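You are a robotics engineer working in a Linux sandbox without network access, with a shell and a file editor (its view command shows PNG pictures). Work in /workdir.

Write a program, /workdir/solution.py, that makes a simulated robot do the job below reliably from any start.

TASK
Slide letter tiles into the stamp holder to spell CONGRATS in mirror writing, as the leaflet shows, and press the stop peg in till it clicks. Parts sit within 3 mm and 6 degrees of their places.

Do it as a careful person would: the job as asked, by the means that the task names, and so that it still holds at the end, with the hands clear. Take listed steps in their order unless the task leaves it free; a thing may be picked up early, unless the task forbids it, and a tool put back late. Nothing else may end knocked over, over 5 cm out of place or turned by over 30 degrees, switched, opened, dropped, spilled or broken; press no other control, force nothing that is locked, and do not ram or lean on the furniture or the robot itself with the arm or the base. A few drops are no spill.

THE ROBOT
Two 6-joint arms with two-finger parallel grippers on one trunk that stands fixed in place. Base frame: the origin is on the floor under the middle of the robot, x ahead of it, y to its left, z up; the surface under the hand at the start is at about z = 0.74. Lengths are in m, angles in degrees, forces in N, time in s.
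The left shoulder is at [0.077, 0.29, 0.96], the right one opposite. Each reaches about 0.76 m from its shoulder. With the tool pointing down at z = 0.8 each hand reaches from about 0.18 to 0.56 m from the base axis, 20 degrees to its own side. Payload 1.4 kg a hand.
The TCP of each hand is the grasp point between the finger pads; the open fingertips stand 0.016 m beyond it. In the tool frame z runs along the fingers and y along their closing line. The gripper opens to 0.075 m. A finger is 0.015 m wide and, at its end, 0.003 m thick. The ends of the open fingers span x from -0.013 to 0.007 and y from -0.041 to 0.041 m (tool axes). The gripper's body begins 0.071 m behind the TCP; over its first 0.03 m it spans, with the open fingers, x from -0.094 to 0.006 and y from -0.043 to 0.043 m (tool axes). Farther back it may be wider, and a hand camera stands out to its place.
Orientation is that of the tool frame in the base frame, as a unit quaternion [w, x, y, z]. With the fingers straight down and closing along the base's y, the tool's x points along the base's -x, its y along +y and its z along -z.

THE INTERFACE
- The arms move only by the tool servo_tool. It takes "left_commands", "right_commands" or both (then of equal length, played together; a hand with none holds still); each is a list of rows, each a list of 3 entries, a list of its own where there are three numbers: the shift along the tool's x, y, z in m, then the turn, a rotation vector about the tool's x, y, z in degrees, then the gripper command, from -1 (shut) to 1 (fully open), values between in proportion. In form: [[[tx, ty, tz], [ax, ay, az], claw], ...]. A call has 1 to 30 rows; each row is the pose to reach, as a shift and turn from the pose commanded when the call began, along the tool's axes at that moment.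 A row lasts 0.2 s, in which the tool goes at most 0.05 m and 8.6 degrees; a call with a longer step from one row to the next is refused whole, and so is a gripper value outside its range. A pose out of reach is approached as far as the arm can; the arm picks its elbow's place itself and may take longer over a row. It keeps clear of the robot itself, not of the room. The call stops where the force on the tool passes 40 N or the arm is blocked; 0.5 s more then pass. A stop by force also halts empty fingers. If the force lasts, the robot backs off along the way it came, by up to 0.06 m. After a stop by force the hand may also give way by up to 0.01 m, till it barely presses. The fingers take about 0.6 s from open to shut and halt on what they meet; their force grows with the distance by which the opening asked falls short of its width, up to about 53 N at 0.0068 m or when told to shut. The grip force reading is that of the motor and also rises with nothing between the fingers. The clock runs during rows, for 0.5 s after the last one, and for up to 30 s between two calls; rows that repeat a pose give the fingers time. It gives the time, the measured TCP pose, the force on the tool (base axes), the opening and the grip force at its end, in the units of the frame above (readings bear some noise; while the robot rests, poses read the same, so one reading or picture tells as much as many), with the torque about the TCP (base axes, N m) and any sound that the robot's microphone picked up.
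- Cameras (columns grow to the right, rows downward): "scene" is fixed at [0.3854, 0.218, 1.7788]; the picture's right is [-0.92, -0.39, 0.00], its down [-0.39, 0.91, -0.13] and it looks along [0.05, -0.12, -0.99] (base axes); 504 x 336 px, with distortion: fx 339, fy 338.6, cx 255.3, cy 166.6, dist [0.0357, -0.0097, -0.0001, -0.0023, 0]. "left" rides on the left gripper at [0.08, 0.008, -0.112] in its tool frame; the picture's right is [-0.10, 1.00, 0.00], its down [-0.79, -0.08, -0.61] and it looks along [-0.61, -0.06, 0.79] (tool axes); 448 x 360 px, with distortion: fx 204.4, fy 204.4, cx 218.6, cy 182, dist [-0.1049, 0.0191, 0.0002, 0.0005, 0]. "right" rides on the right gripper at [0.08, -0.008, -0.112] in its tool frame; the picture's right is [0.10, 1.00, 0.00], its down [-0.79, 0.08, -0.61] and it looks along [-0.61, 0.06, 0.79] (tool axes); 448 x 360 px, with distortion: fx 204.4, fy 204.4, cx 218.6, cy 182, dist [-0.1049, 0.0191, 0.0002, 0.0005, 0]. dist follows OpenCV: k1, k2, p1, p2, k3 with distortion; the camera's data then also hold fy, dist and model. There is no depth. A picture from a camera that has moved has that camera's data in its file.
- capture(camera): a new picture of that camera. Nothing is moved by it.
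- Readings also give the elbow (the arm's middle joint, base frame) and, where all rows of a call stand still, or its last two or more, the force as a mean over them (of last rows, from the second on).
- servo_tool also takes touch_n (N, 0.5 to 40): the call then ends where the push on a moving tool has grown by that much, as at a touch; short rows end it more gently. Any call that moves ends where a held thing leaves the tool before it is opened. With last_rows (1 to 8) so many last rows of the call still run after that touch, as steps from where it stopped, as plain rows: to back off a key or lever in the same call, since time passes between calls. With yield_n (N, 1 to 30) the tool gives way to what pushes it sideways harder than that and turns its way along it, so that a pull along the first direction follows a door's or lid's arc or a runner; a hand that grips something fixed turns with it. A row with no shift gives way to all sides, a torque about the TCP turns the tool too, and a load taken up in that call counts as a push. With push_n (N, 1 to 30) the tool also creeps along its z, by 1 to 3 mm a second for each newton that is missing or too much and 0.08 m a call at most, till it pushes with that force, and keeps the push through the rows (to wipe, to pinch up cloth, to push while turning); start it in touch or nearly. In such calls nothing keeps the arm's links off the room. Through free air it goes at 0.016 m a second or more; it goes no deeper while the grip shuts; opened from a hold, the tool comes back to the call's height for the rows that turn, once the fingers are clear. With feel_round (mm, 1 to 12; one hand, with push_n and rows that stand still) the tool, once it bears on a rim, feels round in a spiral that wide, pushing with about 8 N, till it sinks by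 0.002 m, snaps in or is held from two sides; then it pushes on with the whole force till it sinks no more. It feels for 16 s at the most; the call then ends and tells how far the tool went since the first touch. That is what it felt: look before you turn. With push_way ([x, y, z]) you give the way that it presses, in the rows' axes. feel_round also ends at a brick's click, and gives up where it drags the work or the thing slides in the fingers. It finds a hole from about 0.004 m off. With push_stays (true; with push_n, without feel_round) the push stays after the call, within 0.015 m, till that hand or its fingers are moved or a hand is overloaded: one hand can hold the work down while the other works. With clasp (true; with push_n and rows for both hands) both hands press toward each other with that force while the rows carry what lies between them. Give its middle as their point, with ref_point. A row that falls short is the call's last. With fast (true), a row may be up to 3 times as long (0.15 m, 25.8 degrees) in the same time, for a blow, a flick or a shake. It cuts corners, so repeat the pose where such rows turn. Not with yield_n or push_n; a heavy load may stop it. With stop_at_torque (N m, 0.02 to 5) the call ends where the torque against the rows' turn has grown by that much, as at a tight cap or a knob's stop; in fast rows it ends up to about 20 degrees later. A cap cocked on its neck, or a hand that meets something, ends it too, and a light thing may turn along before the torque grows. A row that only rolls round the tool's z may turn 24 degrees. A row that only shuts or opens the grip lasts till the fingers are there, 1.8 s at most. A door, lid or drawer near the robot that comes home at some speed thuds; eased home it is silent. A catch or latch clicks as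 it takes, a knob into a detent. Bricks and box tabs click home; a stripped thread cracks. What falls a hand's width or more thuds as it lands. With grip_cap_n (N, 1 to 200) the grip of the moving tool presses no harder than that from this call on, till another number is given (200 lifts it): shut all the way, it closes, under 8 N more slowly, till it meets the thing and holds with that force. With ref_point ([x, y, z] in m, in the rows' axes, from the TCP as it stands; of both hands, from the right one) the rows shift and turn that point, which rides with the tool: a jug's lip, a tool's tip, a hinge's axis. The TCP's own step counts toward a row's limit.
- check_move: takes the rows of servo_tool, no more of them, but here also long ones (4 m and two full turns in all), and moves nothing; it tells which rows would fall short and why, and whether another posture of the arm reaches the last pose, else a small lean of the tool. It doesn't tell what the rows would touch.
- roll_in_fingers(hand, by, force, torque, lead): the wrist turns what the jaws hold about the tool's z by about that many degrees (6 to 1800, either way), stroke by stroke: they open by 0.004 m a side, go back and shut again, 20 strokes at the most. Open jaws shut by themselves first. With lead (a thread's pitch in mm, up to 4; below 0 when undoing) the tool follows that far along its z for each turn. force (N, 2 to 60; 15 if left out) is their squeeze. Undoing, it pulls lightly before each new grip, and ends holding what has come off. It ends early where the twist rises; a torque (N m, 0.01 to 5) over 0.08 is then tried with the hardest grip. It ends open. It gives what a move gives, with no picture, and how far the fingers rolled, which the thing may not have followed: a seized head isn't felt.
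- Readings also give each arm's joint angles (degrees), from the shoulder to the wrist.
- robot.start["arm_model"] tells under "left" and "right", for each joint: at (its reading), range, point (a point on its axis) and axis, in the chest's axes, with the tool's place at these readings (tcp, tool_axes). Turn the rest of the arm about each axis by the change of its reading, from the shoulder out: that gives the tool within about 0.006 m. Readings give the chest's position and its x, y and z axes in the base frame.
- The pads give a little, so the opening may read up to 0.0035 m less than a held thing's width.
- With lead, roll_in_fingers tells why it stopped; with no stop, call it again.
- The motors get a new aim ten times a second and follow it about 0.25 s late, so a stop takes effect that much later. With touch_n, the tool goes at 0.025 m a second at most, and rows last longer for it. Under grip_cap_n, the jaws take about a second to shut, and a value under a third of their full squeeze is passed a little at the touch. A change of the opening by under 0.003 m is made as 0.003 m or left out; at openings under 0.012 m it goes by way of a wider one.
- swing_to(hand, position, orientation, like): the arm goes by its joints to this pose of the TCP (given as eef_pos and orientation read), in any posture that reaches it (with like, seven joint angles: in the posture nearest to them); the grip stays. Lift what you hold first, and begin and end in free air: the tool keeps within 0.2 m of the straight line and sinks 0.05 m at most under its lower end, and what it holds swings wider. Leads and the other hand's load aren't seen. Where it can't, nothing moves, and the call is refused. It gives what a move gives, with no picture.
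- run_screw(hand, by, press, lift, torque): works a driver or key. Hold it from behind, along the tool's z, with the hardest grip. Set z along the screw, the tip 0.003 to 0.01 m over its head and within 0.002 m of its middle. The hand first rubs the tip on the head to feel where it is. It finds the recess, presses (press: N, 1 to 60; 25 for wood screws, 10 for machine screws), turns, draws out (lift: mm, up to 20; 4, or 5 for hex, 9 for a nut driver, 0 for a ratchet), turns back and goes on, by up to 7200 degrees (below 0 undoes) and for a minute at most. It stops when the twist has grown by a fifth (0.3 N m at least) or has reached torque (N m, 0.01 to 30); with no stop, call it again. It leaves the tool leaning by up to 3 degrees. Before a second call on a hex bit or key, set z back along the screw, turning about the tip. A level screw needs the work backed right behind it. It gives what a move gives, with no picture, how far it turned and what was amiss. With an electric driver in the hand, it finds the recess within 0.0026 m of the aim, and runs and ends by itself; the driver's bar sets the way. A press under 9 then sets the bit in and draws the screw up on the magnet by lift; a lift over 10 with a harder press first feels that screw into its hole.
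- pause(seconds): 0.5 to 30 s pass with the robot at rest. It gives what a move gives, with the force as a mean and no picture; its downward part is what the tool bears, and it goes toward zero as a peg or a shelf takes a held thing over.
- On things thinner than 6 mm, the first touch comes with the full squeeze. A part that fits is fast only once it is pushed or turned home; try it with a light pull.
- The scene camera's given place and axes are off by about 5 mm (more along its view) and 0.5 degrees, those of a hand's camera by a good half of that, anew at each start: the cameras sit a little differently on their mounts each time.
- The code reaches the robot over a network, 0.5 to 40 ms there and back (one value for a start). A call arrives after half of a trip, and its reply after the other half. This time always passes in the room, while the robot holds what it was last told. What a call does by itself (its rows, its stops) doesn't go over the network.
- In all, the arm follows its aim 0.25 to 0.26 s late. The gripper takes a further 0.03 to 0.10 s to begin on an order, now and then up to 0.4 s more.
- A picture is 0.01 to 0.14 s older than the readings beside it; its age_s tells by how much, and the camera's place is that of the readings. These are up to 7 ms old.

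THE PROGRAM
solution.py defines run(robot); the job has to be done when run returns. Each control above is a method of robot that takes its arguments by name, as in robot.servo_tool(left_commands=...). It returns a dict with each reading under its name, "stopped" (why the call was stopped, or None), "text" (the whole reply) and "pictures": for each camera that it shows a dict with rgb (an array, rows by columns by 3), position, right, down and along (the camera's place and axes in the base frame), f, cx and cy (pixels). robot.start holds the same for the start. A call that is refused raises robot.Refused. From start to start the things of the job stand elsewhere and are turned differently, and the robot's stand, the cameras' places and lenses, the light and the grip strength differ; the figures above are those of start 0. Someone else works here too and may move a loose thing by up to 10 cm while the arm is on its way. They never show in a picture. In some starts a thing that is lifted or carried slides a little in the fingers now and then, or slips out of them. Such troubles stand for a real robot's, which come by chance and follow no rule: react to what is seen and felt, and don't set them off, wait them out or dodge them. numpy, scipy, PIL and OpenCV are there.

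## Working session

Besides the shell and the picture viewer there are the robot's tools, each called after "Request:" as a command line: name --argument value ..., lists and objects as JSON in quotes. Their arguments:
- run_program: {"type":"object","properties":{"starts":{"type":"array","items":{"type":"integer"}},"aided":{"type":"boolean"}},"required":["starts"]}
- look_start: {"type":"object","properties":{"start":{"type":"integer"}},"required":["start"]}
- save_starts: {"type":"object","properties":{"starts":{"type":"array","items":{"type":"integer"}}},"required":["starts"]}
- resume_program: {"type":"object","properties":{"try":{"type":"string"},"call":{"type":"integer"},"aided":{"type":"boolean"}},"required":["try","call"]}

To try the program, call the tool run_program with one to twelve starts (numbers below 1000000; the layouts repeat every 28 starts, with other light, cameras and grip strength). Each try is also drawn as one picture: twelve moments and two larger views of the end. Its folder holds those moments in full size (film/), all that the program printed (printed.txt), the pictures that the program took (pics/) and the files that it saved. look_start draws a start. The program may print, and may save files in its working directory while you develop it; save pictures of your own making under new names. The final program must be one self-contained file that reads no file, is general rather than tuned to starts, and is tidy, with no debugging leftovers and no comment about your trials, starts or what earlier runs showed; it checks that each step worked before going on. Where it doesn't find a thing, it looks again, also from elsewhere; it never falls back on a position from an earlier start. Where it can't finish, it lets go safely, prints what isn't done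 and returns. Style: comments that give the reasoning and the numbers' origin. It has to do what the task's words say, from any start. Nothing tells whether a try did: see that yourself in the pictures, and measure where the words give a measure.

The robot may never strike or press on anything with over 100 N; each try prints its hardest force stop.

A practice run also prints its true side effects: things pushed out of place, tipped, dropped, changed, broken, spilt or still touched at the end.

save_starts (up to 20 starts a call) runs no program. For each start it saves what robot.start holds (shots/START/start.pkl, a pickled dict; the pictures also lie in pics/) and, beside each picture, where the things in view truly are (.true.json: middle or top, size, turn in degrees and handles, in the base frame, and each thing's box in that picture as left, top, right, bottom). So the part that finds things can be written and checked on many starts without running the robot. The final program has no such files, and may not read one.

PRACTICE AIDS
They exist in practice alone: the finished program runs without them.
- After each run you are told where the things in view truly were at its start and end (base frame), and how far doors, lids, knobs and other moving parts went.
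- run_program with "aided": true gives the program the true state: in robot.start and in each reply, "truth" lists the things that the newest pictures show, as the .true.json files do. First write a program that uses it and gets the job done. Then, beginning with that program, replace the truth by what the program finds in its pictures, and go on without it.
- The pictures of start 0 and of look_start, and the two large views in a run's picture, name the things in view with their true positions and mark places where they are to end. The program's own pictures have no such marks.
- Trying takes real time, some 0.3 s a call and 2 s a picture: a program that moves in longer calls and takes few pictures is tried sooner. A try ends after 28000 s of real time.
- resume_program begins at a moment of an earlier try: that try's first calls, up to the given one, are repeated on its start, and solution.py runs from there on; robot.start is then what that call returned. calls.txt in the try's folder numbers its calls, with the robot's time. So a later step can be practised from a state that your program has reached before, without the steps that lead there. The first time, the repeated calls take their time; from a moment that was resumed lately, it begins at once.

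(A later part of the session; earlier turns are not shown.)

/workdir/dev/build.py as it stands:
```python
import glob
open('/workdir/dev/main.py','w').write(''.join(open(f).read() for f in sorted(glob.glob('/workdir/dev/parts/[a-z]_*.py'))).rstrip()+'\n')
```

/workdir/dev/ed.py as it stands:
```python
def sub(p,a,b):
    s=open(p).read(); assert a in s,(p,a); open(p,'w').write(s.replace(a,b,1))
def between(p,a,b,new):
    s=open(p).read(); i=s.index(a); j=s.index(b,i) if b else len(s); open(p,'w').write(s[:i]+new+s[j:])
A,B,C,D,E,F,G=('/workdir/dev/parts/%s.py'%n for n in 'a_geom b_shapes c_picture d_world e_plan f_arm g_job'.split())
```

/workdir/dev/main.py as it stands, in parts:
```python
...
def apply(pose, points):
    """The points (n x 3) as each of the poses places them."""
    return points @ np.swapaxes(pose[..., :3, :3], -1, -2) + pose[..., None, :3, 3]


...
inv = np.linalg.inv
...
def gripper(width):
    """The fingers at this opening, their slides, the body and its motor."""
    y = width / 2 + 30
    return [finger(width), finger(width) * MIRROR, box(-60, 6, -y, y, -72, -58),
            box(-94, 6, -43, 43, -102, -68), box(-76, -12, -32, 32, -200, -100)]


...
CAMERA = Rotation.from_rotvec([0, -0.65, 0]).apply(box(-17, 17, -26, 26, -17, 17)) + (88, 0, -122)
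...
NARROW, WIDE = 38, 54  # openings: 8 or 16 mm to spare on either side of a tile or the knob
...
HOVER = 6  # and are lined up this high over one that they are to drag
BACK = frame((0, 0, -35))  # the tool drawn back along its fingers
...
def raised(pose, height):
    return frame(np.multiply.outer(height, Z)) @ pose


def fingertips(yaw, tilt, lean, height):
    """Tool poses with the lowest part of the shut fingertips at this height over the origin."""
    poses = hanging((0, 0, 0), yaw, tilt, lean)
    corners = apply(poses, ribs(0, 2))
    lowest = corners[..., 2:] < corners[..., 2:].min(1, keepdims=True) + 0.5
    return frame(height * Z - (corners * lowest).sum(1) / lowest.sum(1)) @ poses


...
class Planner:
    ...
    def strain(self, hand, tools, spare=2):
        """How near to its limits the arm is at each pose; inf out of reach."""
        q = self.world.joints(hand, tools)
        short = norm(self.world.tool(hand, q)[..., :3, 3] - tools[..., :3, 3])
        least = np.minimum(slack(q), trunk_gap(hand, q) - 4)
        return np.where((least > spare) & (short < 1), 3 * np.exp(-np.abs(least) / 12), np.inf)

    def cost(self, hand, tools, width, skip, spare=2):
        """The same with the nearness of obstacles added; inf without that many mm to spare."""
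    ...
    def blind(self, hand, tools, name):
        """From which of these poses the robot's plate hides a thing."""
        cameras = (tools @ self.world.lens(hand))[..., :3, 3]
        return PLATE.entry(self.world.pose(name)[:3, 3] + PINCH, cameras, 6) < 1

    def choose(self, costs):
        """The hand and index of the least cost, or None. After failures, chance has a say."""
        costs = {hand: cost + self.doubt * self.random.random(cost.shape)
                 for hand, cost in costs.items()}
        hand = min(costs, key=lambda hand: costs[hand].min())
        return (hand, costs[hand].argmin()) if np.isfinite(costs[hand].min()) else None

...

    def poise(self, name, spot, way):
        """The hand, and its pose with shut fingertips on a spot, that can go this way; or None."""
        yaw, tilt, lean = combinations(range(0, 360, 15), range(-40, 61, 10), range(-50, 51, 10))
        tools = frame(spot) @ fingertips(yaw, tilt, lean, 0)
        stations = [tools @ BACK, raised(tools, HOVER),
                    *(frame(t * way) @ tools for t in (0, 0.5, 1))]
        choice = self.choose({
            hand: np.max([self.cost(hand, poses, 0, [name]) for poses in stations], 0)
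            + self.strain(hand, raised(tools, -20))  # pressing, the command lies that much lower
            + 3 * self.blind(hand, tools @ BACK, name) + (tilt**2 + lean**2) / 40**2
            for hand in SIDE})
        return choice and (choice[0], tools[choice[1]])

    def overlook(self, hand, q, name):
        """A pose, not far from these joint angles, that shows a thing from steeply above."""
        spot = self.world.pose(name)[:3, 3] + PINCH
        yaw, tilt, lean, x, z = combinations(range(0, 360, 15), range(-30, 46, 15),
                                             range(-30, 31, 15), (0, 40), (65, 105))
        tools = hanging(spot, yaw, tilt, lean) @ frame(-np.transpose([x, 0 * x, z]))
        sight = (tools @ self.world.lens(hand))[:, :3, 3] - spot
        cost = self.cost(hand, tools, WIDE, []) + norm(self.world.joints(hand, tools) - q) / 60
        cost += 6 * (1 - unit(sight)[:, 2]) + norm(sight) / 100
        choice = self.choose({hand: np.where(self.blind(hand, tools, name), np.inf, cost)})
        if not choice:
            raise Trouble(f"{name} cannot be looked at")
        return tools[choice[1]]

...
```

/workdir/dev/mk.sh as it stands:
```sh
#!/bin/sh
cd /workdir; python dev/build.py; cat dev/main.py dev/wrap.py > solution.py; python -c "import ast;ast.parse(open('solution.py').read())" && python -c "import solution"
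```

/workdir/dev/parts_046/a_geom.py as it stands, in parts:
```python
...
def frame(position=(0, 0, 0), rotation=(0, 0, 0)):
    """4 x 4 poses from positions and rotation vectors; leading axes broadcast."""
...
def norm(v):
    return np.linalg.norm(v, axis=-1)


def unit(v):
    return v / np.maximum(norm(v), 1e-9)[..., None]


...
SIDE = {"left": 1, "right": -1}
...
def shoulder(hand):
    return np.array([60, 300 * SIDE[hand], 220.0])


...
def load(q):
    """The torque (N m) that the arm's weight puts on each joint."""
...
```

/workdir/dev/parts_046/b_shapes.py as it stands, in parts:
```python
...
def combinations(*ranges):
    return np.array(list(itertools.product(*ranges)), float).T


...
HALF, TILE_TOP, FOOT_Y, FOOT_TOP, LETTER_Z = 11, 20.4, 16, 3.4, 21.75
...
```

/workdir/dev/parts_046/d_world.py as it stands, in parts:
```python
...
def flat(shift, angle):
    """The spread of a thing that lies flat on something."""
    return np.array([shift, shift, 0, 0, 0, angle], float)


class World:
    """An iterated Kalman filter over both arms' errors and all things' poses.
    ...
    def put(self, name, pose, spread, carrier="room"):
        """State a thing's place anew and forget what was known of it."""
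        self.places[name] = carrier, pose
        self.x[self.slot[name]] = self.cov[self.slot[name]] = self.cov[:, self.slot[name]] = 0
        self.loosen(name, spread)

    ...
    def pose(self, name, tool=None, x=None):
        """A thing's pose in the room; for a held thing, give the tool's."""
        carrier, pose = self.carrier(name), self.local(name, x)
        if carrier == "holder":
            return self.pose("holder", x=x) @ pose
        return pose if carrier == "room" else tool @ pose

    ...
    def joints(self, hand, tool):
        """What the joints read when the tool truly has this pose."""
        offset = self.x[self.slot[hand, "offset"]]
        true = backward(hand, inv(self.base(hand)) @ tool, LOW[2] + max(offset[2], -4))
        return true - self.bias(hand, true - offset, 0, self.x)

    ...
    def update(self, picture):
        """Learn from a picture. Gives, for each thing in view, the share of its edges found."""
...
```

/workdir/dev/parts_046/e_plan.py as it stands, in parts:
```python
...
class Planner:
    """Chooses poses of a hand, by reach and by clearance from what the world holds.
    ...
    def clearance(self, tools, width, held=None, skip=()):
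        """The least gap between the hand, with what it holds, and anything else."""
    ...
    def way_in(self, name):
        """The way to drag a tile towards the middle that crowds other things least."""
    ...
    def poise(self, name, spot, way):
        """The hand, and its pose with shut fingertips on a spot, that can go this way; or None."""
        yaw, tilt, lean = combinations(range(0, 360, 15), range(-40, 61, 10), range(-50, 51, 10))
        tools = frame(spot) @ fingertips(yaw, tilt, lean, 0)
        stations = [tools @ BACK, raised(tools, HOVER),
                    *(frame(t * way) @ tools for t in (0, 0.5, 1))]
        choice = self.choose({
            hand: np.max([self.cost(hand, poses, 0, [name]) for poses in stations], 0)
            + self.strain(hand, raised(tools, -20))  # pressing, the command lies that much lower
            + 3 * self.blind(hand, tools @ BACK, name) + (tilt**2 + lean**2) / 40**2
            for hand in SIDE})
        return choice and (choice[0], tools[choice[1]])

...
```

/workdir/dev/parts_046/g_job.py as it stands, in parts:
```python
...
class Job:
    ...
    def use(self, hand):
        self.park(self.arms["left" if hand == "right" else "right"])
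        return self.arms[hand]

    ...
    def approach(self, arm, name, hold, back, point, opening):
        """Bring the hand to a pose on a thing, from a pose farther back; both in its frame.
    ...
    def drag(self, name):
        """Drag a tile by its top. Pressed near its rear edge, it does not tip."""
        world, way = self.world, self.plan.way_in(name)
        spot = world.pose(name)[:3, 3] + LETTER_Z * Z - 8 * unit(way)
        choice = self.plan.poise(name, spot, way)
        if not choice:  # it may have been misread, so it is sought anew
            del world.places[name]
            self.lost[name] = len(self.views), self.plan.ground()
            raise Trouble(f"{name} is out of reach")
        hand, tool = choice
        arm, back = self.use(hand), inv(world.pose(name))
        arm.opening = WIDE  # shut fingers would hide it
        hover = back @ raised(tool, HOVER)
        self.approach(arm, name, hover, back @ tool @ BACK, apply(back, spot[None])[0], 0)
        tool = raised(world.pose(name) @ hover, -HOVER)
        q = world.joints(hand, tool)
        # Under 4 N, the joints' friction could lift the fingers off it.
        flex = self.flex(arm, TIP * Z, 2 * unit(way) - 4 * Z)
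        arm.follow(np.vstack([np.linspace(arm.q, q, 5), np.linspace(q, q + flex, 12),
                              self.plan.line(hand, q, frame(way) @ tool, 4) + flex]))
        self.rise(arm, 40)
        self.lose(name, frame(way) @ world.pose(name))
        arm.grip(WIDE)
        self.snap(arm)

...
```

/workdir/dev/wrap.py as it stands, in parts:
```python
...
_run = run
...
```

```bash
cd /workdir/dev; python - <<'E'
from ed import *
sub(E,'''        """The hand, and its pose with shut fingertips on a spot, that can go this way; or None."""
        yaw, tilt, lean = combinations(range(0, 360, 15), range(-40, 61, 10), range(-50, 51, 10))
''','''        """The hand, and its pose with shut fingertips on a spot, that can go this way; or None.

        Lying on its side, the hand reaches farthest: 30 mm more at 70 degrees than at 50.
        """
        yaw, tilt, lean = combinations(range(0, 360, 15), range(-40, 61, 10), range(-70, 71, 10))
''')
E
python build.py; cat > t81.py <<'E'
import sys,pickle,time,importlib
for mod in sys.argv[1:]:
    m=importlib.import_module(mod); globals().update(vars(m))
    st=pickle.load(open('/workdir/shots/16/start.pkl','rb'))
    print(mod)
    for p in [(702,206),(739,113),(760,200),(770,200),(780,200),(790,197),(800,197),(805,197),(780,60),(770,0),(760,-100)]:
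        W=World(st); P=Planner(W); P.wall=(np.array([0.6,-0.8,0]),800)
        W.put('holder',frame((522,8,0),-127*Z),flat(1,1)); W.put('G',frame((*p,0),126*Z),flat(1,1)); W.put('N',frame((515,152,0)),flat(1,1))
        t=time.time(); way=P.way_in('G'); spot=W.pose('G')[:3,3]+LETTER_Z*Z-8*unit(way)
        c=P.poise('G',spot,way)
        print(p, round(min(norm(np.array(p)-shoulder(h)[:2]) for h in SIDE)), way.round(), c and (c[0],W.joints(*c).round(), 'elev',round(np.degrees(np.arcsin(-c[1][2,2]))), 'gap', P.clearance(c[1][None],0,skip=['G']).round()), round(time.time()-t,1))
E
python t81.py main_046 main
```

```text
main_046
(702, 206) 649 [-78. -54.   0.] ('left', array([-10.,  66.,  63.,   0.,  -6.,   3.]), 'elev', 39, 'gap', array([22.])) 0.5
(739, 113) 704 [-79. -52.   0.] ('left', array([-18.,  79.,  41.,  12., -26., -87.]), 'elev', 37, 'gap', array([3.])) 0.5
(760, 200) 707 [-83. -46.   0.] ('left', array([-11.,  80.,  39.,   9., -28., -74.]), 'elev', 34, 'gap', array([7.])) 0.5
(770, 200) 717 [-84. -45.   0.] ('left', array([-11.,  86.,  26.,  16., -28., -74.]), 'elev', 34, 'gap', array([7.])) 0.5
(780, 200) 727 [-84. -44.   0.] None 0.5
(790, 197) 737 [-85. -43.   0.] None 0.4
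(800, 197) 747 [-85. -42.   0.] None 0.4
(805, 197) 752 [-85. -42.   0.] None 0.4
(780, 60) 759 [-94. -15.   0.] None 0.4
(770, 0) 771 [-95.   0.   0.] None 0.5
(760, -100) 728 [-92.  25.   0.] None 0.5
main
(702, 206) 649 [-78. -54.   0.] ('left', array([-10.,  66.,  63.,   0.,  -6.,   3.]), 'elev', 39, 'gap', array([22.])) 0.7
(739, 113) 704 [-79. -52.   0.] ('left', array([-19.,  76.,  56., -12., -32., -74.]), 'elev', 26, 'gap', array([7.])) 0.7
(760, 200) 707 [-83. -46.   0.] ('left', array([-13.,  77.,  52.,  -6., -33., -88.]), 'elev', 28, 'gap', array([9.])) 0.7
(770, 200) 717 [-84. -45.   0.] ('left', array([-12.,  80.,  45.,  -2., -33., -88.]), 'elev', 28, 'gap', array([6.])) 0.7
(780, 200) 727 [-84. -44.   0.] ('left', array([-12.,  85.,  36.,   3., -33., -88.]), 'elev', 28, 'gap', array([3.])) 0.7
(790, 197) 737 [-85. -43.   0.] None 0.6
(800, 197) 747 [-85. -42.   0.] None 0.6
(805, 197) 752 [-85. -42.   0.] None 0.6
(780, 60) 759 [-94. -15.   0.] None 0.6
(770, 0) 771 [-95.   0.   0.] None 0.6
(760, -100) 728 [-92.  25.   0.] ('right', array([ 21.,  84.,  48., -18.,  37.,  95.]), 'elev', 20, 'gap', array([9.])) 0.6
```

```bash
cd /workdir/dev; cat > t82.py <<'E'
import sys,pickle,time,importlib
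from main import *
np.set_printoptions(suppress=True,precision=1,linewidth=200)
st=pickle.load(open('/workdir/shots/16/start.pkl','rb'))
for p in [(790,197),(800,197)]:
    W=World(st); P=Planner(W); P.wall=(np.array([0.6,-0.8,0]),800)
    W.put('holder',frame((522,8,0),-127*Z),flat(1,1)); W.put('G',frame((*p,0),126*Z),flat(1,1)); W.put('N',frame((515,152,0)),flat(1,1))
    P.vacated=[np.array([739,113,0]),np.array([702,206,0]),np.array([571,-82,0])]
    way=P.way_in('G')
    for back in (8,4):
      spot=W.pose('G')[:3,3]+LETTER_Z*Z-back*unit(way)
      yaw, tilt, lean = combinations(range(0, 360, 5), range(-20, 21, 5), (*range(-75,-54,5),*range(55,76,5)))
      tools = frame(spot) @ fingertips(yaw, tilt, lean, 0)
      s=P.strain('left',tools); ok=np.isfinite(s)
      print(p,back,ok.sum())
      t=tools[ok]
      if not len(t): continue
      cl=P.clearance(t,0,skip=['G']); z=apply(t,np.vstack([*gripper(0),CAMERA]))[...,2].min(1)
      for i in np.argsort(-cl)[:5]:
        print('  ',yaw[ok][i],tilt[ok][i],lean[ok][i],W.joints('left',t[i]),'gap',cl[i].round(),'z',z[i].round(),'low',P.strain('left',raised(t[i],-20)),P.strain('left',raised(t[i],-10)),'back',P.cost('left',(t[i]@BACK)[None],0,['G']),'end',P.cost('left',(frame(way)@t[i])[None],0,['G']),W.joints('left',frame(way)@t[i]))
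E
python t82.py; grep -n "def find_wall" -A32 parts/d_world.py
```

```text
(790, 197) 8 357
   115.0 10.0 -65.0 [ -13.4   90.9   28.1    2.3  -38.4 -100.4] gap 17.0 z 21.0 low inf 2.1101729908611615 back [1.1] end [1.6] [ -20.2   69.2   74.2  -18.7  -44.  -105.5]
   115.0 0.0 -60.0 [ -12.2   91.    25.3    8.8  -31.6 -110.9] gap 17.0 z 22.0 low inf inf back [inf] end [inf] [ -18.9   67.9   74.3  -14.1  -36.9 -115.9]
   110.0 20.0 -65.0 [-13.4  91.6  25.8   2.1 -38.3 -88.2] gap 16.0 z 18.0 low inf inf back [0.6] end [0.8] [-20.1  69.   73.8 -19.9 -44.  -93.1]
   115.0 0.0 -65.0 [ -12.7   88.3   35.8   -4.4  -33.7 -108.2] gap 14.0 z 21.0 low 1.852939860883279 1.8527227916148243 back [2.1] end [inf] [ -19.5   69.3   77.1  -23.8  -39.4 -112.7]
   115.0 5.0 -65.0 [ -12.8   88.3   34.5   -2.4  -35.8 -104.2] gap 13.0 z 21.0 low 1.4258755723272127 1.3254360454255718 back [1.5] end [2.1] [ -19.6   68.9   76.5  -21.7  -41.5 -109. ]
(790, 197) 4 414
   115.0 10.0 -65.0 [ -13.7   88.7   32.6    0.1  -38.6 -100.6] gap 20.0 z 21.0 low 1.7155866587453175 1.3607785797586374 back [1.1] end [1.6] [ -20.5   68.7   75.3  -19.1  -44.3 -105.7]
   115.0 0.0 -60.0 [ -12.5   88.5   30.6    6.2  -31.8 -111.1] gap 19.0 z 22.0 low 2.355913148449937 2.355607728551479 back [inf] end [inf] [ -19.2   67.4   75.4  -14.6  -37.1 -116.1]
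   115.0 5.0 -60.0 [ -12.7   89.7   26.8    9.8  -34.4 -107.5] gap 19.0 z 22.0 low inf 2.288467407719219 back [2.] end [inf] [ -19.4   67.2   74.2  -11.7  -39.6 -112.8]
   110.0 20.0 -65.0 [-13.6  89.2  30.9  -0.4 -38.5 -88.4] gap 18.0 z 18.0 low 2.039961793426757 1.5810959757338137 back [0.6] end [0.9] [-20.5  68.5  74.9 -20.4 -44.3 -93.3]
   115.0 15.0 -65.0 [-14.3  92.2  24.4   5.4 -41.2 -96.7] gap 17.0 z 21.0 low inf inf back [0.8] end [1.2] [ -21.1   69.3   72.8  -16.1  -46.8 -102.2]
(800, 197) 8 193
   115.0 0.0 -70.0 [ -12.9   94.    28.8   -8.9  -35.2 -105. ] gap 11.0 z 13.0 low inf 2.1948825172889044 back [1.6] end [2.1] [ -19.5   73.    75.1  -31.7  -41.2 -108.8]
   115.0 5.0 -70.0 [ -12.9   93.4   29.    -8.   -37.  -100.6] gap 9.0 z 13.0 low inf 2.1081501447671336 back [1.1] end [1.5] [ -19.6   72.3   75.1  -30.3  -42.9 -104.6]
   110.0 15.0 -70.0 [-12.6  92.6  29.3  -8.9 -35.5 -88.7] gap 6.0 z 13.0 low inf 1.9944816118972342 back [0.5] end [0.8] [-19.2  71.5  75.5 -31.5 -41.5 -92.3]
   110.0 -5.0 -65.0 [ -11.    91.2   31.3   -5.5  -25.8 -108.6] gap 5.0 z 13.0 low 2.2302659576726804 1.9087803284593512 back [2.1] end [inf] [ -17.4   70.4   76.9  -28.5  -31.4 -112.2]
   110.0 0.0 -65.0 [ -11.1   91.    30.5   -3.8  -27.9 -104.4] gap 3.0 z 21.0 low 2.411379840888525 1.723664321389939 back [1.5] end [1.9] [ -17.5   69.9   76.6  -26.7  -33.5 -108.2]
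(800, 197) 4 250
   115.0 0.0 -65.0 [ -12.7   92.9   26.1    0.7  -33.7 -108.2] gap 16.0 z 21.0 low inf inf back [2.1] end [inf] [ -19.3   70.4   74.5  -22.5  -39.3 -112.6]
   115.0 5.0 -65.0 [ -12.9   93.5   23.7    3.3  -35.9 -104.2] gap 15.0 z 21.0 low inf inf back [1.5] end [2.] [ -19.5   70.    73.9  -20.4  -41.4 -108.9]
   115.0 10.0 -70.0 [-13.6  93.1  28.5  -6.7 -39.3 -96.6] gap 13.0 z 13.0 low inf 2.1795725789846956 back [0.8] end [1.1] [ -20.4   71.9   74.6  -28.5  -45.3 -100.8]
   115.0 0.0 -70.0 [ -13.1   91.9   33.2  -11.1  -35.5 -105.2] gap 13.0 z 13.0 low 1.9326208087650834 1.4369224212842089 back [1.6] end [2.2] [ -19.8   72.5   76.2  -32.2  -41.5 -109. ]
   115.0 5.0 -70.0 [ -13.2   91.3   33.4  -10.2  -37.2 -100.8] gap 12.0 z 13.0 low 1.8381320310320053 1.3514435287877733 back [1.1] end [1.5] [ -19.9   71.8   76.3  -30.8  -43.2 -104.8]
383:    def find_wall(self, pictures, inside):
384-        """The line beyond these points where the table darkens most: its normal and distance."""
385-        cell, fall, cover = 6, 0, 1
386-        spots = np.moveaxis(np.mgrid[0:1000:cell, -700:700:cell, 0:1][..., 0], 0, -1) + 0.0
387-        for seen, slope in self.ground_views(pictures, spots, 0.08):
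388-            fall, cover = fall - seen * slope / (np.abs(slope) + 0.5), cover + seen
389-        lines = []
390-        for out in turn(Z, np.arange(-120, 121))[:, :3, 0]:
391-            first = (inside @ out[:2]).max()
392-            steps = np.floor((spots @ out - first) / cell).astype(int)
393-            near = (steps >= 0) & (steps < 50)
394-            sums = np.bincount(steps[near], (fall / cover * (out @ (1, -1j, 0))).real[near], 50)
395-            sums = ndimage.gaussian_filter1d(sums, 1.5)
396-            lines.append((sums.max(), out, first + cell * (sums.argmax() + 0.5)))
397-        return max(lines, key=lambda line: line[0])[1:]
398-
399-    def find_holder(self, pictures):
400-        """Put the holder where its edges suit the pictures best; gives the share found."""
401-        cell, half, edges, cover = 2, 60, 0, 2
402-        spots = np.moveaxis(np.mgrid[0:900:cell, -600:600:cell, 20:21][..., 0], 0, -1) + 0.0
403-        for seen, slope in self.ground_views(pictures, spots, 0.25):
404-            # Squaring makes an edge the same whichever side is the brighter.
405-            edges, cover = edges + seen * slope**2 / (np.abs(slope)**2 + 0.03**2), cover + seen
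406-        # What lies at another height smears out, and is taken off with the wider blur.
407-        sharp, smeared = (ndimage.gaussian_filter(edges / cover, sigma) for sigma in (0.8, 4))
408-        edges = (sharp - smeared).astype(np.complex64)[..., None].view(np.float32)
409-        points, spans = pieces([line * m for line in HALF_LINES[:3:2] for m in (1, MIRROR)], cell)
410-        best, yaws = np.full(np.subtract(edges.shape[:2], 2 * half), -np.inf), 0
411-        for yaw in range(0, 360, 2):
412-            pattern = np.zeros((2 * half + 1, 2 * half + 1, 1), np.complex64)
413-            i, j = np.round(apply(turn(Z, yaw), points)[:, :2] / cell + half).astype(int).T
414-            # The few cross edges count thrice: they tell it from the table's long ones.
415-            across = unit(spans)[:, :2] @ (1j, -1)
```

```bash
cd /workdir/dev; cp parts_046/*.py parts/; python - <<'E'
from ed import *
between(E,'    def poise(self, name, spot, way):','    def overlook(','''    def poise(self, name, spot, way):
        """How shut fingertips can go this way from a spot; or None.

        Gives the hand, its pose on the spot, and the pose that it looks from beforehand.
        Failing all else, the hand lies on its side, which takes it 30 mm farther out;
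        it then looks from higher up, since one of the open fingers hangs low.
        """
        standing = range(0, 360, 15), range(-40, 61, 10), range(-50, 51, 10)
        lying = range(0, 360, 5), range(-20, 21, 5), (*range(-70, -50, 5), *range(55, 75, 5))
        for angles, height in (standing, 0), (lying, WIDE / 2):
            yaw, tilt, lean = combinations(*angles)
            tools = frame(spot) @ fingertips(yaw, tilt, lean, 0)
            backs = raised(tools @ BACK, height)
            stations = backs, raised(tools, HOVER), *(frame(t * way) @ tools for t in (0, 0.5, 1))
            command = frame(10 * unit(way) - 20 * Z) @ tools  # it runs ahead, to press and pull
            choice = self.choose({
                hand: np.max([self.cost(hand, poses, 0, [name]) for poses in stations], 0)
                + self.strain(hand, command) + 3 * self.blind(hand, backs, name)
                + (tilt**2 + lean**2) / 40**2 for hand in SIDE})
            if choice:
                return choice[0], tools[choice[1]], backs[choice[1]]
        return None

''')
sub(G,'''        hand, tool = choice
        arm, back = self.use(hand), inv(world.pose(name))
        arm.opening = WIDE  # shut fingers would hide it
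        hover = back @ raised(tool, HOVER)
        self.approach(arm, name, hover, back @ tool @ BACK, apply(back, spot[None])[0], 0)
''','''        hand, tool, back = choice
        arm, local = self.use(hand), inv(world.pose(name))
        arm.opening = WIDE  # shut fingers would hide it
        hover = local @ raised(tool, HOVER)
        self.approach(arm, name, hover, local @ back, apply(local, spot[None])[0], 0)
''')
E
python build.py; grep -n "BACK" main.py; sed -i "s/W.joints(\*c)/W.joints(*c[:2])/; s/^        t=time.time()/        P.vacated=[np.array([739,113,0]),np.array([702,206,0]),np.array([571,-82,0])]; t=time.time()/" t81.py; python t81.py main; sed -n '/def seat/,/def clicked/p' parts/g_job.py | tail -120
```

```text
928:BACK = frame((0, 0, -35))  # the tool drawn back along its fingers
1196:            backs = raised(tools @ BACK, height)
main
(702, 206) 649 [-78. -54.   0.] ('left', array([-10.,  66.,  63.,   0.,  -6.,   3.]), 'elev', 39, 'gap', array([22.])) 0.5
(739, 113) 704 [-79. -52.   0.] ('left', array([-12.,  77.,  46.,   6.,  -4., -81.]), 'elev', 39, 'gap', array([22.])) 0.5
(760, 200) 707 [-83. -46.   0.] ('left', array([-11.,  80.,  39.,   9., -28., -74.]), 'elev', 34, 'gap', array([7.])) 0.5
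(770, 200) 717 [-84. -45.   0.] ('left', array([ -10.,   87.,   25.,   22.,  -25., -100.]), 'elev', 39, 'gap', array([6.])) 0.5
(780, 200) 727 [-84. -44.   0.] ('left', array([-13.,  84.,  43.,  -8., -36., -92.]), 'elev', 24, 'gap', array([10.])) 1.3
(790, 197) 737 [-85. -43.   0.] ('left', array([-12.,  87.,  37.,  -5., -33., -96.]), 'elev', 25, 'gap', array([6.])) 1.3
(800, 197) 747 [-85. -42.   0.] ('left', array([ -13.,   93.,   29.,   -8.,  -37., -101.]), 'elev', 20, 'gap', array([9.])) 1.3
(805, 197) 752 [-85. -42.   0.] None 1.3
(780, 60) 759 [-94. -15.   0.] None 1.4
(770, 0) 771 [-95.   0.   0.] None 1.4
(760, -100) 728 [-92.  25.   0.] ('right', array([20., 86., 35.,  4., 33., 94.]), 'elev', 29, 'gap', array([11.])) 1.4
            if name == "peg":
                # The pin has 1.5 mm of play in the hole's mouth, which is about 1 mm deep.
                play = 2 if z < FLOOR - 0.5 else 1.3
                if np.hypot(x - HOLE, y) < play and self.press(arm, name):
                    return self.let_go(arm, name, seat, (0.2, 0.2, 1, 0, 0, 0))
                if self.felt(arm, name)[2] > FLOOR - 3:  # the pin stands beside the hole
                    world.touch(name, arm.hand, arm.q, arm.aim, FLOOR)
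            elif z > WALL_TOP - 1:
                world.touch(name, arm.hand, arm.q, arm.aim, WALL_TOP)
            elif x < END - 2 and abs(y) < 3.5:
                pose = frame((x - SET_X) * X) @ seat
                return self.let_go(arm, name, pose, (1.5, 0.7, 0, 0, 0, 2))
        raise Trouble(f"{name} did not go into its seat")

    def felt(self, arm, name):
        """Look at a held thing that has touched the holder; gives its place there."""
        self.world.shake(name, 0.5, 0.5)
        self.world.shake("holder", 0.3, 0.2)
        self.confirm(arm, "holder", name)
        return (inv(self.world.pose("holder")) @ self.world.pose(name, self.tool(arm)))[:3, 3]

    def let_go(self, arm, name, pose, spread):
        """Leave a thing at a pose in the holder."""
        self.world.put(name, pose, spread, "holder")
        arm.grip(NARROW)
        self.rise(arm)
        self.confirm(arm, name)

    def press(self, arm, name):
        """Press the held peg down, ever harder, till it clicks; False if it stands on the rim.

        In the hole it gives by over 1 mm between 9 and 18 N. On the rim it does not, and
        a harder push would tip it between the jaws.
        """
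        q, flex = arm.q, self.flex(arm, self.world.local(name)[:3, 3], -Z)
        heights, stuck = [], False
        with contextlib.suppress(Trouble):  # the robot stops the arm at a reading of 40 N
            for force in range(9, 37, 3):
                arm.thrust(q, flex, force)
                heights.append(self.tool(arm)[2, 3])
                stuck = force >= 18 + 6 * self.plan.doubt and np.ptp(heights) < 0.6
                if arm.clicked or stuck:
                    break
            arm.relax()
        if not arm.clicked and not stuck:
            raise Trouble("the peg did not click")
        return arm.clicked

    def slide(self, name):
        """Push a tile along the slot, up against the stop or the tile before it."""
        world = self.world
        hand, pusher = self.plan.push(name)
        arm = self.use(hand)

        def goal(x, z=0):
            return world.pose("holder") @ frame((x, 0, FLOOR + z))

        arm.opening = WIDE
        self.travel(arm, goal(world.local(name)[0, 3] + RUN_UP, 30) @ pusher)
        self.confirm(arm, "holder", name)
        arm.grip(0)
        x = world.local(name)[0, 3] + RUN_UP
        self.glide(arm, goal(x, 16) @ pusher, 6)
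        self.settle(arm, goal(x, 16), inv(pusher), (3, 2.5, 4, 4, 4, 5))
        self.glide(arm, goal(x) @ pusher, 6)
        # The soft arm turns 25 mm into about 10 N, too little to shift the holder if
        # the tile jams; 18 mm past its place press it home.
        before = np.inf
        while x < before - 3:
            self.glide(arm, goal(max(x - 25, PLACES[name] - 18)) @ pusher, 8)
            before, x = x, (inv(world.pose("holder")) @ self.tool(arm) @ inv(pusher))[0, 3]
        world.put(name, frame((max(x, PLACES[name]), 0, FLOOR)), (3, 0.5, 0, 0, 0, 1), "holder")
        world.shake("holder", 1, 0.5)
        self.glide(arm, goal(x + 6) @ pusher, 6)
        self.rise(arm, 35)
        arm.opening = WIDE
        self.travel(arm, self.plan.overlook(hand, arm.q, name))
        self.confirm(arm, "holder")
        world.find_in_holder(self.picture, name)
        self.confirm(arm, name)
        x = world.local(name)[0, 3]
        if x > LIP_END + HALF - 2:  # not yet under the lips, so it can be lifted out
            self.jammed = name
        if x > PLACES[name] + min(1.5 + self.plan.doubt, 3):
            raise Trouble(f"{name} stopped short of its place")
        # From now on its letter helps to place the holder.
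        world.put(name, frame((PLACES[name], 0, FLOOR)), (0.5, 0.5, 0, 0, 0, 0.5), "holder")
        self.done.add(name)

    def recover(self):
        """Lift the working hand clear, and find out whether it still holds its thing."""
        self.upset = False
        for arm in self.arms.values():
            if arm.parked:
                continue
            arm.rest()
            name = self.world.held(arm.hand)
            if name and not (arm.opening == 0 and 15 < arm.width < 34):
                self.lose(name, self.world.pose(name, self.tool(arm)))
            elif name:
                self.world.shake(name, 4, 10)
                self.fumbles += 1
            if not self.world.held(arm.hand) and arm.opening == 0 and arm.width > 5:
                arm.grip(min(arm.width + 16, FULL_WIDTH))
            self.rise(arm, np.clip(85 - self.tool(arm)[2, 3], 0, 45))
            arm.swing(arm.q)
            self.snap(arm)

    def put_back(self, arm, name):
        """Take a held thing back to where it stood, closely enough for the peg's pin."""
        world, pose = self.world, self.taken_from[name]
        self.travel(arm, raised(pose, 30) @ inv(world.local(name)))
        self.snap(arm)
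        self.glide(arm, raised(pose, PIN + 4) @ inv(world.local(name)), 6)
        self.settle(arm, raised(pose, PIN + 4), world.local(name), PEG_TOLERANCE)
        self.put_down(arm, name, pose)

    # ---- the order of things

    def clicked(self):
```

```bash
cd /workdir; sh dev/mk.sh; rm -f trace.txt; wc -l solution.py; cat dev/sm.sh
```

```text
1999 solution.py
#!/bin/sh
# summary of runs: troubles with the snap before each
for r in /workdir/runs/$1*; do echo "#### ${r##*/} $(grep '^==' $r/trace.txt | sed "s/== //; s/ at call.*//; s/[][']//g" | awk '{k=substr($1,1,2); if($2!=p&&$2!=""){printf " %s:",$2;p=$2}; if(k=="ta")k="t"; if($1=="seat")k="s"; if(k=="sl")k="p"; if($1=="draw")k="H"; printf "%s,", k}' | cut -c1-330)"; grep -v '^==' $r/trace.txt | awk '/^!!/{print substr(prev,1,140) " <<" substr($0,11,40)} /^  call/{if(c++<4)print substr($0,1,150)} /Error|^cpu|^end|Refused/{if(!/^!!/)print substr($0,1,150)} /^ *[0-9]/{prev=$0; sub(/ F \[.*/,"",prev); gsub(/  +/," ",prev)}' | awk '{if(n++<16||/^cpu|^end/)print}' | sed 's/ is not where it should be/ ?/; s/ of its place//'; done
```

Request:
run_program --starts '[240]'

```text
start 240: the program ran to its end; ended at 1147 s after 667 calls; force stops 0; side effects: none; picture: runs/047_start240/film.png
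truly, at the start (base frame, m): stamp holder middle [0.522, 0.008, 0.751], turned -127.0 degrees; letter s tile middle [0.739, 0.113, 0.752], turned -151.0 degrees; letter t tile middle [0.445, 0.125, 0.752], turned 148.0 degrees; letter a tile middle [0.535, -0.123, 0.752], turned 36.0 degrees; letter r tile middle [0.488, 0.089, 0.752], turned -5.0 degrees; letter g tile middle [0.702, 0.206, 0.752], turned 110.0 degrees; letter n tile middle [0.515, 0.152, 0.752], turned 0.0 degrees; letter o tile middle [0.571, -0.082, 0.752], turned 166.0 degrees; letter c tile middle [0.314, -0.046, 0.752], turned 102.0 degrees; teal stop peg middle [0.371, -0.097, 0.761], turned 109.0 degrees; peg block middle [0.371, -0.097, 0.747], turned -161.0 degrees; letter y tile middle [0.474, -0.17, 0.752], turned -119.0 degrees; lemon bar middle [0.194, -0.301, 0.753], turned -139.0 degrees; red velvet bar middle [0.258, -0.364, 0.753], turned -126.0 degrees; blondie middle [0.191, -0.424, 0.753], turned -143.0 degrees; stamp leaflet middle [0.698, -0.284, 0.873], turned -145.0 degrees
truly, at the end (base frame, m): stamp holder middle [0.522, 0.008, 0.751], turned -127.0 degrees; letter s tile middle [0.576, 0.079, 0.766], turned 53.0 degrees; letter t tile middle [0.563, 0.062, 0.766], turned -127.0 degrees; letter a tile middle [0.55, 0.045, 0.766], turned -127.0 degrees; letter r tile middle [0.536, 0.028, 0.766], turned -127.0 degrees; letter g tile middle [0.523, 0.01, 0.766], turned -127.0 degrees; letter n tile middle [0.51, -0.007, 0.766], turned 53.0 degrees; letter o tile middle [0.497, -0.024, 0.766], turned -127.0 degrees; letter c tile middle [0.484, -0.042, 0.766], turned -127.0 degrees; teal stop peg middle [0.469, -0.061, 0.761], turned 160.0 degrees; red velvet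 bar middle [0.258, -0.364, 0.753], turned -126.0 degrees; lemon bar middle [0.194, -0.301, 0.753], turned -139.0 degrees; blondie middle [0.191, -0.424, 0.753], turned -143.0 degrees; letter y tile middle [0.474, -0.17, 0.752], turned -119.0 degrees; peg block middle [0.371, -0.097, 0.747], turned -161.0 degrees
truly, parts that move: pink box inner wall turns from 90 (shut) to 0 (open) degrees: -0 at the start, -0 to -0 on the way, -0 at the end
S is not where it should be
```

Request:
resume_program --try "046_start240" --call 455 --aided true

```text
start 240: the program ran to its end; ended at 800 s after 0 calls; force stops 0; side effects: none; picture: runs/048_start240/film.png
truly, at the start (base frame, m): stamp holder middle [0.522, 0.008, 0.751], turned -127.0 degrees; letter s tile middle [0.739, 0.113, 0.752], turned -151.0 degrees; letter t tile middle [0.445, 0.125, 0.752], turned 148.0 degrees; letter a tile middle [0.535, -0.123, 0.752], turned 36.0 degrees; letter r tile middle [0.488, 0.089, 0.752], turned -5.0 degrees; letter g tile middle [0.702, 0.206, 0.752], turned 110.0 degrees; letter n tile middle [0.515, 0.152, 0.752], turned 0.0 degrees; letter o tile middle [0.571, -0.082, 0.752], turned 166.0 degrees; letter c tile middle [0.314, -0.046, 0.752], turned 102.0 degrees; teal stop peg middle [0.371, -0.097, 0.761], turned 109.0 degrees; peg block middle [0.371, -0.097, 0.747], turned -161.0 degrees; letter y tile middle [0.474, -0.17, 0.752], turned -119.0 degrees; lemon bar middle [0.194, -0.301, 0.753], turned -139.0 degrees; red velvet bar middle [0.258, -0.364, 0.753], turned -126.0 degrees; blondie middle [0.191, -0.424, 0.753], turned -143.0 degrees; stamp leaflet middle [0.698, -0.284, 0.873], turned -145.0 degrees
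truly, at the end (base frame, m): stamp holder middle [0.522, 0.008, 0.751], turned -127.0 degrees; letter s tile middle [0.576, 0.079, 0.766], turned -127.0 degrees; letter t tile middle [0.563, 0.062, 0.766], turned -127.0 degrees; letter a tile middle [0.55, 0.045, 0.766], turned -127.0 degrees; letter r tile middle [0.536, 0.028, 0.766], turned -127.0 degrees; letter g tile middle [0.8, 0.197, 0.752], turned 126.0 degrees; letter n tile middle [0.515, 0.152, 0.752], turned 0.0 degrees; letter o tile middle [0.571, -0.082, 0.752], turned 166.0 degrees; letter c tile middle [0.314, -0.046, 0.752], turned 102.0 degrees; teal stop peg middle [0.371, -0.097, 0.761], turned 109.0 degrees; red velvet bar middle [0.258, -0.364, 0.753], turned -126.0 degrees; lemon bar middle [0.194, -0.301, 0.753], turned -139.0 degrees; blondie middle [0.191, -0.424, 0.753], turned -143.0 degrees; letter y tile middle [0.474, -0.17, 0.752], turned -119.0 degrees; peg block middle [0.371, -0.097, 0.747], turned -161.0 degrees
Traceback (most recent call last):
  File "solution.py", line 1995, in run
    try: _run(R)
         ~~~~^^^
  File "solution.py", line 1935, in run
    Job(robot).run()
    ~~~^^^^^^^
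  File "solution.py", line 1435, in __init__
    self.robot, self.world = robot, World(robot.start)
                                    ~~~~~^^^^^^^^^^^^^
  File "solution.py", line 537, in __init__
    data = start["pictures"][hand]
           ~~~~~~~~~~~~~~~~~^^^^^^
KeyError: 'left'
```

```bash
cd /workdir; python - <<'E'
p='dev/wrap.py'; s=open(p).read()
s=s.replace("""    try: _run(R)
""","""    if 'left' not in R.start.get('pictures', {}) or 'right' not in R.start['pictures']:
        R.start = dict(R.start); R.start['pictures'] = {h: robot.capture(camera=h)['pictures'][h] for h in SIDE}
    try: _run(R)
""")
open(p,'w').write(s)
E
sh dev/mk.sh; rm -f trace.txt
```

```text
(no output)
```

Request:
resume_program --try "046_start240" --call 455 --aided true

```text
start 240: the program ran to its end; ended at 2124 s after 705 calls; force stops 0; side effects: none; picture: runs/049_start240/film.png
truly, at the start (base frame, m): stamp holder middle [0.522, 0.008, 0.751], turned -127.0 degrees; letter s tile middle [0.739, 0.113, 0.752], turned -151.0 degrees; letter t tile middle [0.445, 0.125, 0.752], turned 148.0 degrees; letter a tile middle [0.535, -0.123, 0.752], turned 36.0 degrees; letter r tile middle [0.488, 0.089, 0.752], turned -5.0 degrees; letter g tile middle [0.702, 0.206, 0.752], turned 110.0 degrees; letter n tile middle [0.515, 0.152, 0.752], turned 0.0 degrees; letter o tile middle [0.571, -0.082, 0.752], turned 166.0 degrees; letter c tile middle [0.314, -0.046, 0.752], turned 102.0 degrees; teal stop peg middle [0.371, -0.097, 0.761], turned 109.0 degrees; peg block middle [0.371, -0.097, 0.747], turned -161.0 degrees; letter y tile middle [0.474, -0.17, 0.752], turned -119.0 degrees; lemon bar middle [0.194, -0.301, 0.753], turned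 -139.0 degrees; red velvet bar middle [0.258, -0.364, 0.753], turned -126.0 degrees; blondie middle [0.191, -0.424, 0.753], turned -143.0 degrees; stamp leaflet middle [0.698, -0.284, 0.873], turned -145.0 degrees
truly, at the end (base frame, m): stamp holder middle [0.522, 0.008, 0.751], turned -127.0 degrees; letter s tile middle [0.576, 0.079, 0.766], turned -127.0 degrees; letter t tile middle [0.563, 0.062, 0.766], turned -127.0 degrees; letter a tile middle [0.55, 0.045, 0.766], turned -127.0 degrees; letter r tile middle [0.537, 0.027, 0.766], turned -127.0 degrees; letter g tile middle [0.523, 0.01, 0.766], turned -127.0 degrees; letter n tile middle [0.51, -0.007, 0.766], turned 53.0 degrees; letter o tile middle [0.497, -0.024, 0.766], turned -127.0 degrees; letter c tile middle [0.484, -0.042, 0.766], turned -127.0 degrees; teal stop peg middle [0.469, -0.061, 0.761], turned 161.0 degrees; red velvet bar middle [0.258, -0.364, 0.753], turned -126.0 degrees; lemon bar middle [0.194, -0.301, 0.753], turned -139.0 degrees; blondie middle [0.191, -0.424, 0.753], turned -143.0 degrees; brownie middle [0.127, -0.361, 0.753], turned -130.0 degrees; letter y tile middle [0.474, -0.17, 0.752], turned -119.0 degrees
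truly, parts that move: pink box inner wall turns from 90 (shut) to 0 (open) degrees: -0 at the start, -0 to -0 on the way, -0 at the end
T is not where it should be
T stopped short of its place
T is not where it should be
A stopped short of its place
A is not where it should be
```

```bash
cd /workdir; grep -n -A16 "== drag" runs/049_start240/trace.txt | cut -c1-200; sh dev/sm.sh 049; grep -B3 "^!!" runs/049_start240/trace.txt | cut -c1-170
```

```text
84:== drag ['G'] at call 338
85- 345 approach l G w53.8 share 0.94 h -1.00 est [-319.3  105.3    0.    -0.    -0.  -106.1] true [-318.2  108.3] z0 yaw-107 tilt0 F [-5.3  1.3  1.1] strain [-0.2  0.5 -0.5 -0.1 -0.5 -0.4]
86- 349 approach l G w0.0 share 0.85 h -1.00 est [-319.2  105.3    0.    -0.    -0.  -106. ] true [-318.2  108.3] z0 yaw-107 tilt0 F [-7.   1.6  3.2] strain [ 0.6  2.  -1.5  1.2  0.8  0.1]
87- 353 approach l G w0.0 share 0.89 h -1.00 est [-319.2  105.3    0.    -0.    -0.  -106.1] true [-318.2  108.3] z0 yaw-107 tilt0 F [-8.   0.8  3. ] strain [ 0.4  1.7 -1.1  1.2  0.3 -0.8]
88- 360 drag l G w54.2  F [ 4.5 -1.4 -3. ] strain [ 0.  -2.4  0.6  1.3 -0.1  0.1]
89-== search ['G'] at call 360
90- 364 search l G w54.2 share 1.00 h 0.60 est [-233.9   60.5    0.    -0.    -0.  -103.3] true [-232.5   62.7] z0 yaw-106 tilt0 F [ 0.1 -0.4 -0.7] strain [ 0.2  0.   0.6 -0.  -0.1  0. ]
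91- 366 search l G w54.2 share 1.00 h 0.60 est [-233.9   60.6    0.    -0.    -0.  -103.3] true [-232.5   62.7] z0 yaw-106 tilt0 F [-0.1  0.7 -0.2] strain [ 0.2 -0.   0.6 -0.  -0.1  0. ]
92-== take ['G'] at call 366
93:== drag ['G'] at call 366
94- 369 approach l G w54.2 share 0.98 h -1.00 est [-233.9   60.5    0.    -0.    -0.  -103.6] true [-232.5   62.7] z0 yaw-106 tilt0 F [ 0.2 -0.5  1.3] strain [ 0.1  1.6  0.9 -0.9 -0.1 -0.4]
95- 373 approach l G w0.0 share 0.83 h -1.00 est [-233.9   60.5    0.    -0.    -0.  -103.8] true [-232.5   62.7] z0 yaw-106 tilt0 F [-8.7  1.   1.5] strain [ 0.1  1.5 -0.6  0.7  0.2 -0. ]
96- 376 approach l G w0.0 share 0.83 h -1.00 est [-233.8   60.5    0.    -0.    -0.  -103.9] true [-232.5   62.7] z0 yaw-106 tilt0 F [-1.5 -0.3  1.1] strain [ 0.1  1.5 -0.7  1.1  0.3 -0. ]
97- 383 drag l G w53.6  F [-0.8  0.1 -1.7] strain [ 0.1 -1.9 -1.1  0.8 -0.   0.2]
98-== search ['G'] at call 383
99- 386 search l G w53.6 share 1.00 h 0.68 est [-188.   -10.4    0.    -0.    -0.  -106.8] true [-187.    -9.4] z0 yaw-107 tilt0 F [-2.1  0.6 -0.9] strain [ 0.1  0.5 -0.5  0.6  0.1  0.4]
100- 388 search l G w53.6 share 0.96 h 0.71 est [-187.9  -10.5    0.    -0.    -0.  -106.7] true [-187.    -9.4] z0 yaw-107 tilt0 F [-2.  -0.1 -0.9] strain [ 0.1  0.5 -0.4  0.6  0.1  0.4]
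101-== take ['G'] at call 388
102- 392 approach l G w53.6 share 1.00 h 0.83 est [-187.9  -10.3    0.    -0.    -0.  -107.2] true [-187.    -9.4] z0 yaw-107 tilt0 F [-2.5  0.4 -0.4] strain [-0.2 -0.7 -0.  -0.4 -0.5 -0.5]
103- 396 approach l G w53.6 share 1.00 h 0.92 est [-188.   -10.4    0.    -0.    -0.  -107.2] true [-187.    -9.4] z0 yaw-107 tilt0 F [-1.2 -0.5  2.5] strain [-0.2  1.5  0.9 -1.1 -0.1  0.8]
104- 406 approach l G w53.6 share 1.00 h 0.91 est [-188.   -10.4    0.    -0.    -0.  -107.3] true [-187.    -9.4] z0 yaw-107 tilt0 F [ 0.5 -0.8  1.4] strain [ 0.1  1.   0.5  0.3 -0.1 -0.8]
105- 409 approach l G w53.6 share 1.00 h 0.91 est [-188.1  -10.4    0.    -0.    -0.  -107.2] true [-187.    -9.4] z0 yaw-107 tilt0 F [-2.8  0.6  0.3] strain [ 0.1  0.9  0.7 -1.  -0.1  0.7]
106- 413 take l G w20.8 share 0.91 h 1.00 inhand [11.1  0.2 23.2] true [-186.6   -6.6] z27 yaw-108 tilt0 F [ 2.8 -2.  -2.2] strain [-0.  -2.1 -1.3  1.4  0.1 -0. ]
107-== seat ['G'] at call 413
108-== stand_down ['G'] at call 413
109- 417 stand_down l G w20.8 share 0.95 h 0.63 est [ 87.  -84.8  25.1   0.1   0.9 161. ] true [ 86.6 -85. ] z25 yaw160 tilt0 F [ 0.8 -0.1  2.4] strain [-0.1  1.2  1.1 -1.6  0.3  0.2]
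#### 049_start240 su, S:se,p, T:se,p,re,se,p,re,p,re,se,p, A:se,p,re,p,re,se,p, R:se,p, G:t,dr,se,t,dr,se,t,s,st,t,s,p, N:t,s,p, O:t,s,p, C:t,s,p, peg:t,s,pr,
 99 slide l T w54.2 share 0.48 h 0.86 est [-28.7 -0.6 14. 0. 0. 0.8] true [-67.8 0.2] z14 yaw0 tilt0 << T ?
 138 slide r T w53.8 share 0.85 h 0.85 est [-29.2 -0.4 14. 0. 0. 1.4] true [-67.8 0.2] z14 yaw0 tilt0 << T stopped short
 150 slide l T w54.2 share 0.48 h 0.84 est [-29.2 -0.4 14. 0. 0. 1.4] true [-67.8 0.2] z14 yaw0 tilt0 << T ?
 250 slide r A w54.1 share 0.67 h 0.94 est [-33.9 0.3 14. 0. 0. 0.3] true [-45.6 0.7] z14 yaw0 tilt0 << A stopped short
 262 slide l A w54.2 share 0.45 h 0.85 est [-33.9 0.3 14. 0. 0. 0.2] true [-45.6 0.7] z14 yaw0 tilt0 << A ?
  call 695 servo_tool ['heard: snap']
end {}
cpu 64 calls 703
  92 search r T w0.0 share 0.55 h 0.97 est [-28.7  -0.5  14.    0.    0.    0.8] true [-67.8   0.2] z14 yaw0 tilt0 F [-2.7 -1.8 -0.9] strain [ 0.1  0.4 -0.9  0.5 -0.3 -0.
== slide ['T'] at call 92
  99 slide l T w54.2 share 0.48 h 0.86 est [-28.7  -0.6  14.    0.    0.    0.8] true [-67.8   0.2] z14 yaw0 tilt0 F [ 1.5 -1.5  0.7] strain [-0.3 -0.2  0.1  0.2  0.2  0.
!! trouble T is not where it should be
--
 125 slide r T w54.2 share 0.78 h 0.99 est [-24.8  -0.2  14.    0.    0.   -1.4] true [-67.8   0.2] z14 yaw0 tilt0 F [-1.7 -2.1 -0.6] strain [ 0.2  0.8 -0.8  0.5 -0.4 -0.
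 136 slide r T w53.8 share 0.81 h 0.89 est [-29.   -0.4  14.    0.    0.    0.5] true [-67.8   0.2] z14 yaw0 tilt0 F [-1.  -1.1 -0.9] strain [ 0.2  0.  -0.3  0.1  0.7 -0.
 138 slide r T w53.8 share 0.85 h 0.85 est [-29.2  -0.4  14.    0.    0.    1.4] true [-67.8   0.2] z14 yaw0 tilt0 F [-1.3 -1.  -0.6] strain [ 0.2  0.  -0.3  0.1  0.7 -0.
!! trouble T stopped short of its place
--
 143 recover r  w53.8  F [ 0.3  0.2 -0.3] strain [-0.1 -0.1  0.   0.   0.   0. ]
== slide ['T'] at call 143
 150 slide l T w54.2 share 0.48 h 0.84 est [-29.2  -0.4  14.    0.    0.    1.4] true [-67.8   0.2] z14 yaw0 tilt0 F [-4.1  3.  -1. ] strain [-0.1  0.1 -0.4  0.2  0.1  0.
!! trouble T is not where it should be
--
 239 slide r A w53.8 share 0.59 h 0.99 est [-45.7   0.   14.    0.    0.    0.1] true [-45.6   0.7] z14 yaw0 tilt0 F [-2.6 -2.  -0.7] strain [ 0.3  0.3 -0.2  0.1 -0.2 -0.
 248 slide r A w54.1 share 0.67 h 0.93 est [-46.2   0.1  14.    0.    0.    0.1] true [-45.6   0.7] z14 yaw0 tilt0 F [-1.9 -3.6 -1.9] strain [ 0.2 -0.  -0.5 -0.2  0.8 -0.
 250 slide r A w54.1 share 0.67 h 0.94 est [-33.9   0.3  14.    0.    0.    0.3] true [-45.6   0.7] z14 yaw0 tilt0 F [-3.3 -3.6 -0.7] strain [ 0.2 -0.  -0.4 -0.2  0.8 -0.
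!! trouble A stopped short of its place
--
 255 recover r  w54.1  F [1.4 1.  0.5] strain [-0.1 -0.1  0.  -0.  -0.  -0. ]
== slide ['A'] at call 255
 262 slide l A w54.2 share 0.45 h 0.85 est [-33.9   0.3  14.    0.    0.    0.2] true [-45.6   0.7] z14 yaw0 tilt0 F [-0.4  1.5 -0.1] strain [-0.3  0.4 -0.8  0.6  0.   0.
!! trouble A is not where it should be
```

```bash
cd /workdir; python dev/build.py; cp dev/main.py solution.py; rm -f trace.txt log.pkl; awk 'length>100' solution.py | wc -l; diff dev/main_046.py solution.py
```

```text
0
1185,1195c1185,1205
<         """The hand, and its pose with shut fingertips on a spot, that can go this way; or None."""
<         yaw, tilt, lean = combinations(range(0, 360, 15), range(-40, 61, 10), range(-50, 51, 10))
<         tools = frame(spot) @ fingertips(yaw, tilt, lean, 0)
<         stations = [tools @ BACK, raised(tools, HOVER),
<                     *(frame(t * way) @ tools for t in (0, 0.5, 1))]
<         choice = self.choose({
<             hand: np.max([self.cost(hand, poses, 0, [name]) for poses in stations], 0)
<             + self.strain(hand, raised(tools, -20))  # pressing, the command lies that much lower
<             + 3 * self.blind(hand, tools @ BACK, name) + (tilt**2 + lean**2) / 40**2
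<             for hand in SIDE})
<         return choice and (choice[0], tools[choice[1]])
---
>         """How shut fingertips can go this way from a spot; or None.
> 
>         Gives the hand, its pose on the spot, and the pose that it looks from beforehand.
>         Failing all else, the hand lies on its side, which takes it 30 mm farther out;
>         it then looks from higher up, since one of the open fingers hangs low.
>         """
>         standing = range(0, 360, 15), range(-40, 61, 10), range(-50, 51, 10)
>         lying = range(0, 360, 5), range(-20, 21, 5), (*range(-70, -50, 5), *range(55, 75, 5))
>         for angles, height in (standing, 0), (lying, WIDE / 2):
>             yaw, tilt, lean = combinations(*angles)
>             tools = frame(spot) @ fingertips(yaw, tilt, lean, 0)
>             backs = raised(tools @ BACK, height)
>             stations = backs, raised(tools, HOVER), *(frame(t * way) @ tools for t in (0, 0.5, 1))
>             command = frame(10 * unit(way) - 20 * Z) @ tools  # it runs ahead, to press and pull
>             choice = self.choose({
>                 hand: np.max([self.cost(hand, poses, 0, [name]) for poses in stations], 0)
>                 + self.strain(hand, command) + 3 * self.blind(hand, backs, name)
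>                 + (tilt**2 + lean**2) / 40**2 for hand in SIDE})
>             if choice:
>                 return choice[0], tools[choice[1]], backs[choice[1]]
>         return None
1684,1685c1694,1695
<         hand, tool = choice
<         arm, back = self.use(hand), inv(world.pose(name))
---
>         hand, tool, back = choice
>         arm, local = self.use(hand), inv(world.pose(name))
1687,1688c1697,1698
<         hover = back @ raised(tool, HOVER)
<         self.approach(arm, name, hover, back @ tool @ BACK, apply(back, spot[None])[0], 0)
---
>         hover = local @ raised(tool, HOVER)
>         self.approach(arm, name, hover, local @ back, apply(local, spot[None])[0], 0)
```

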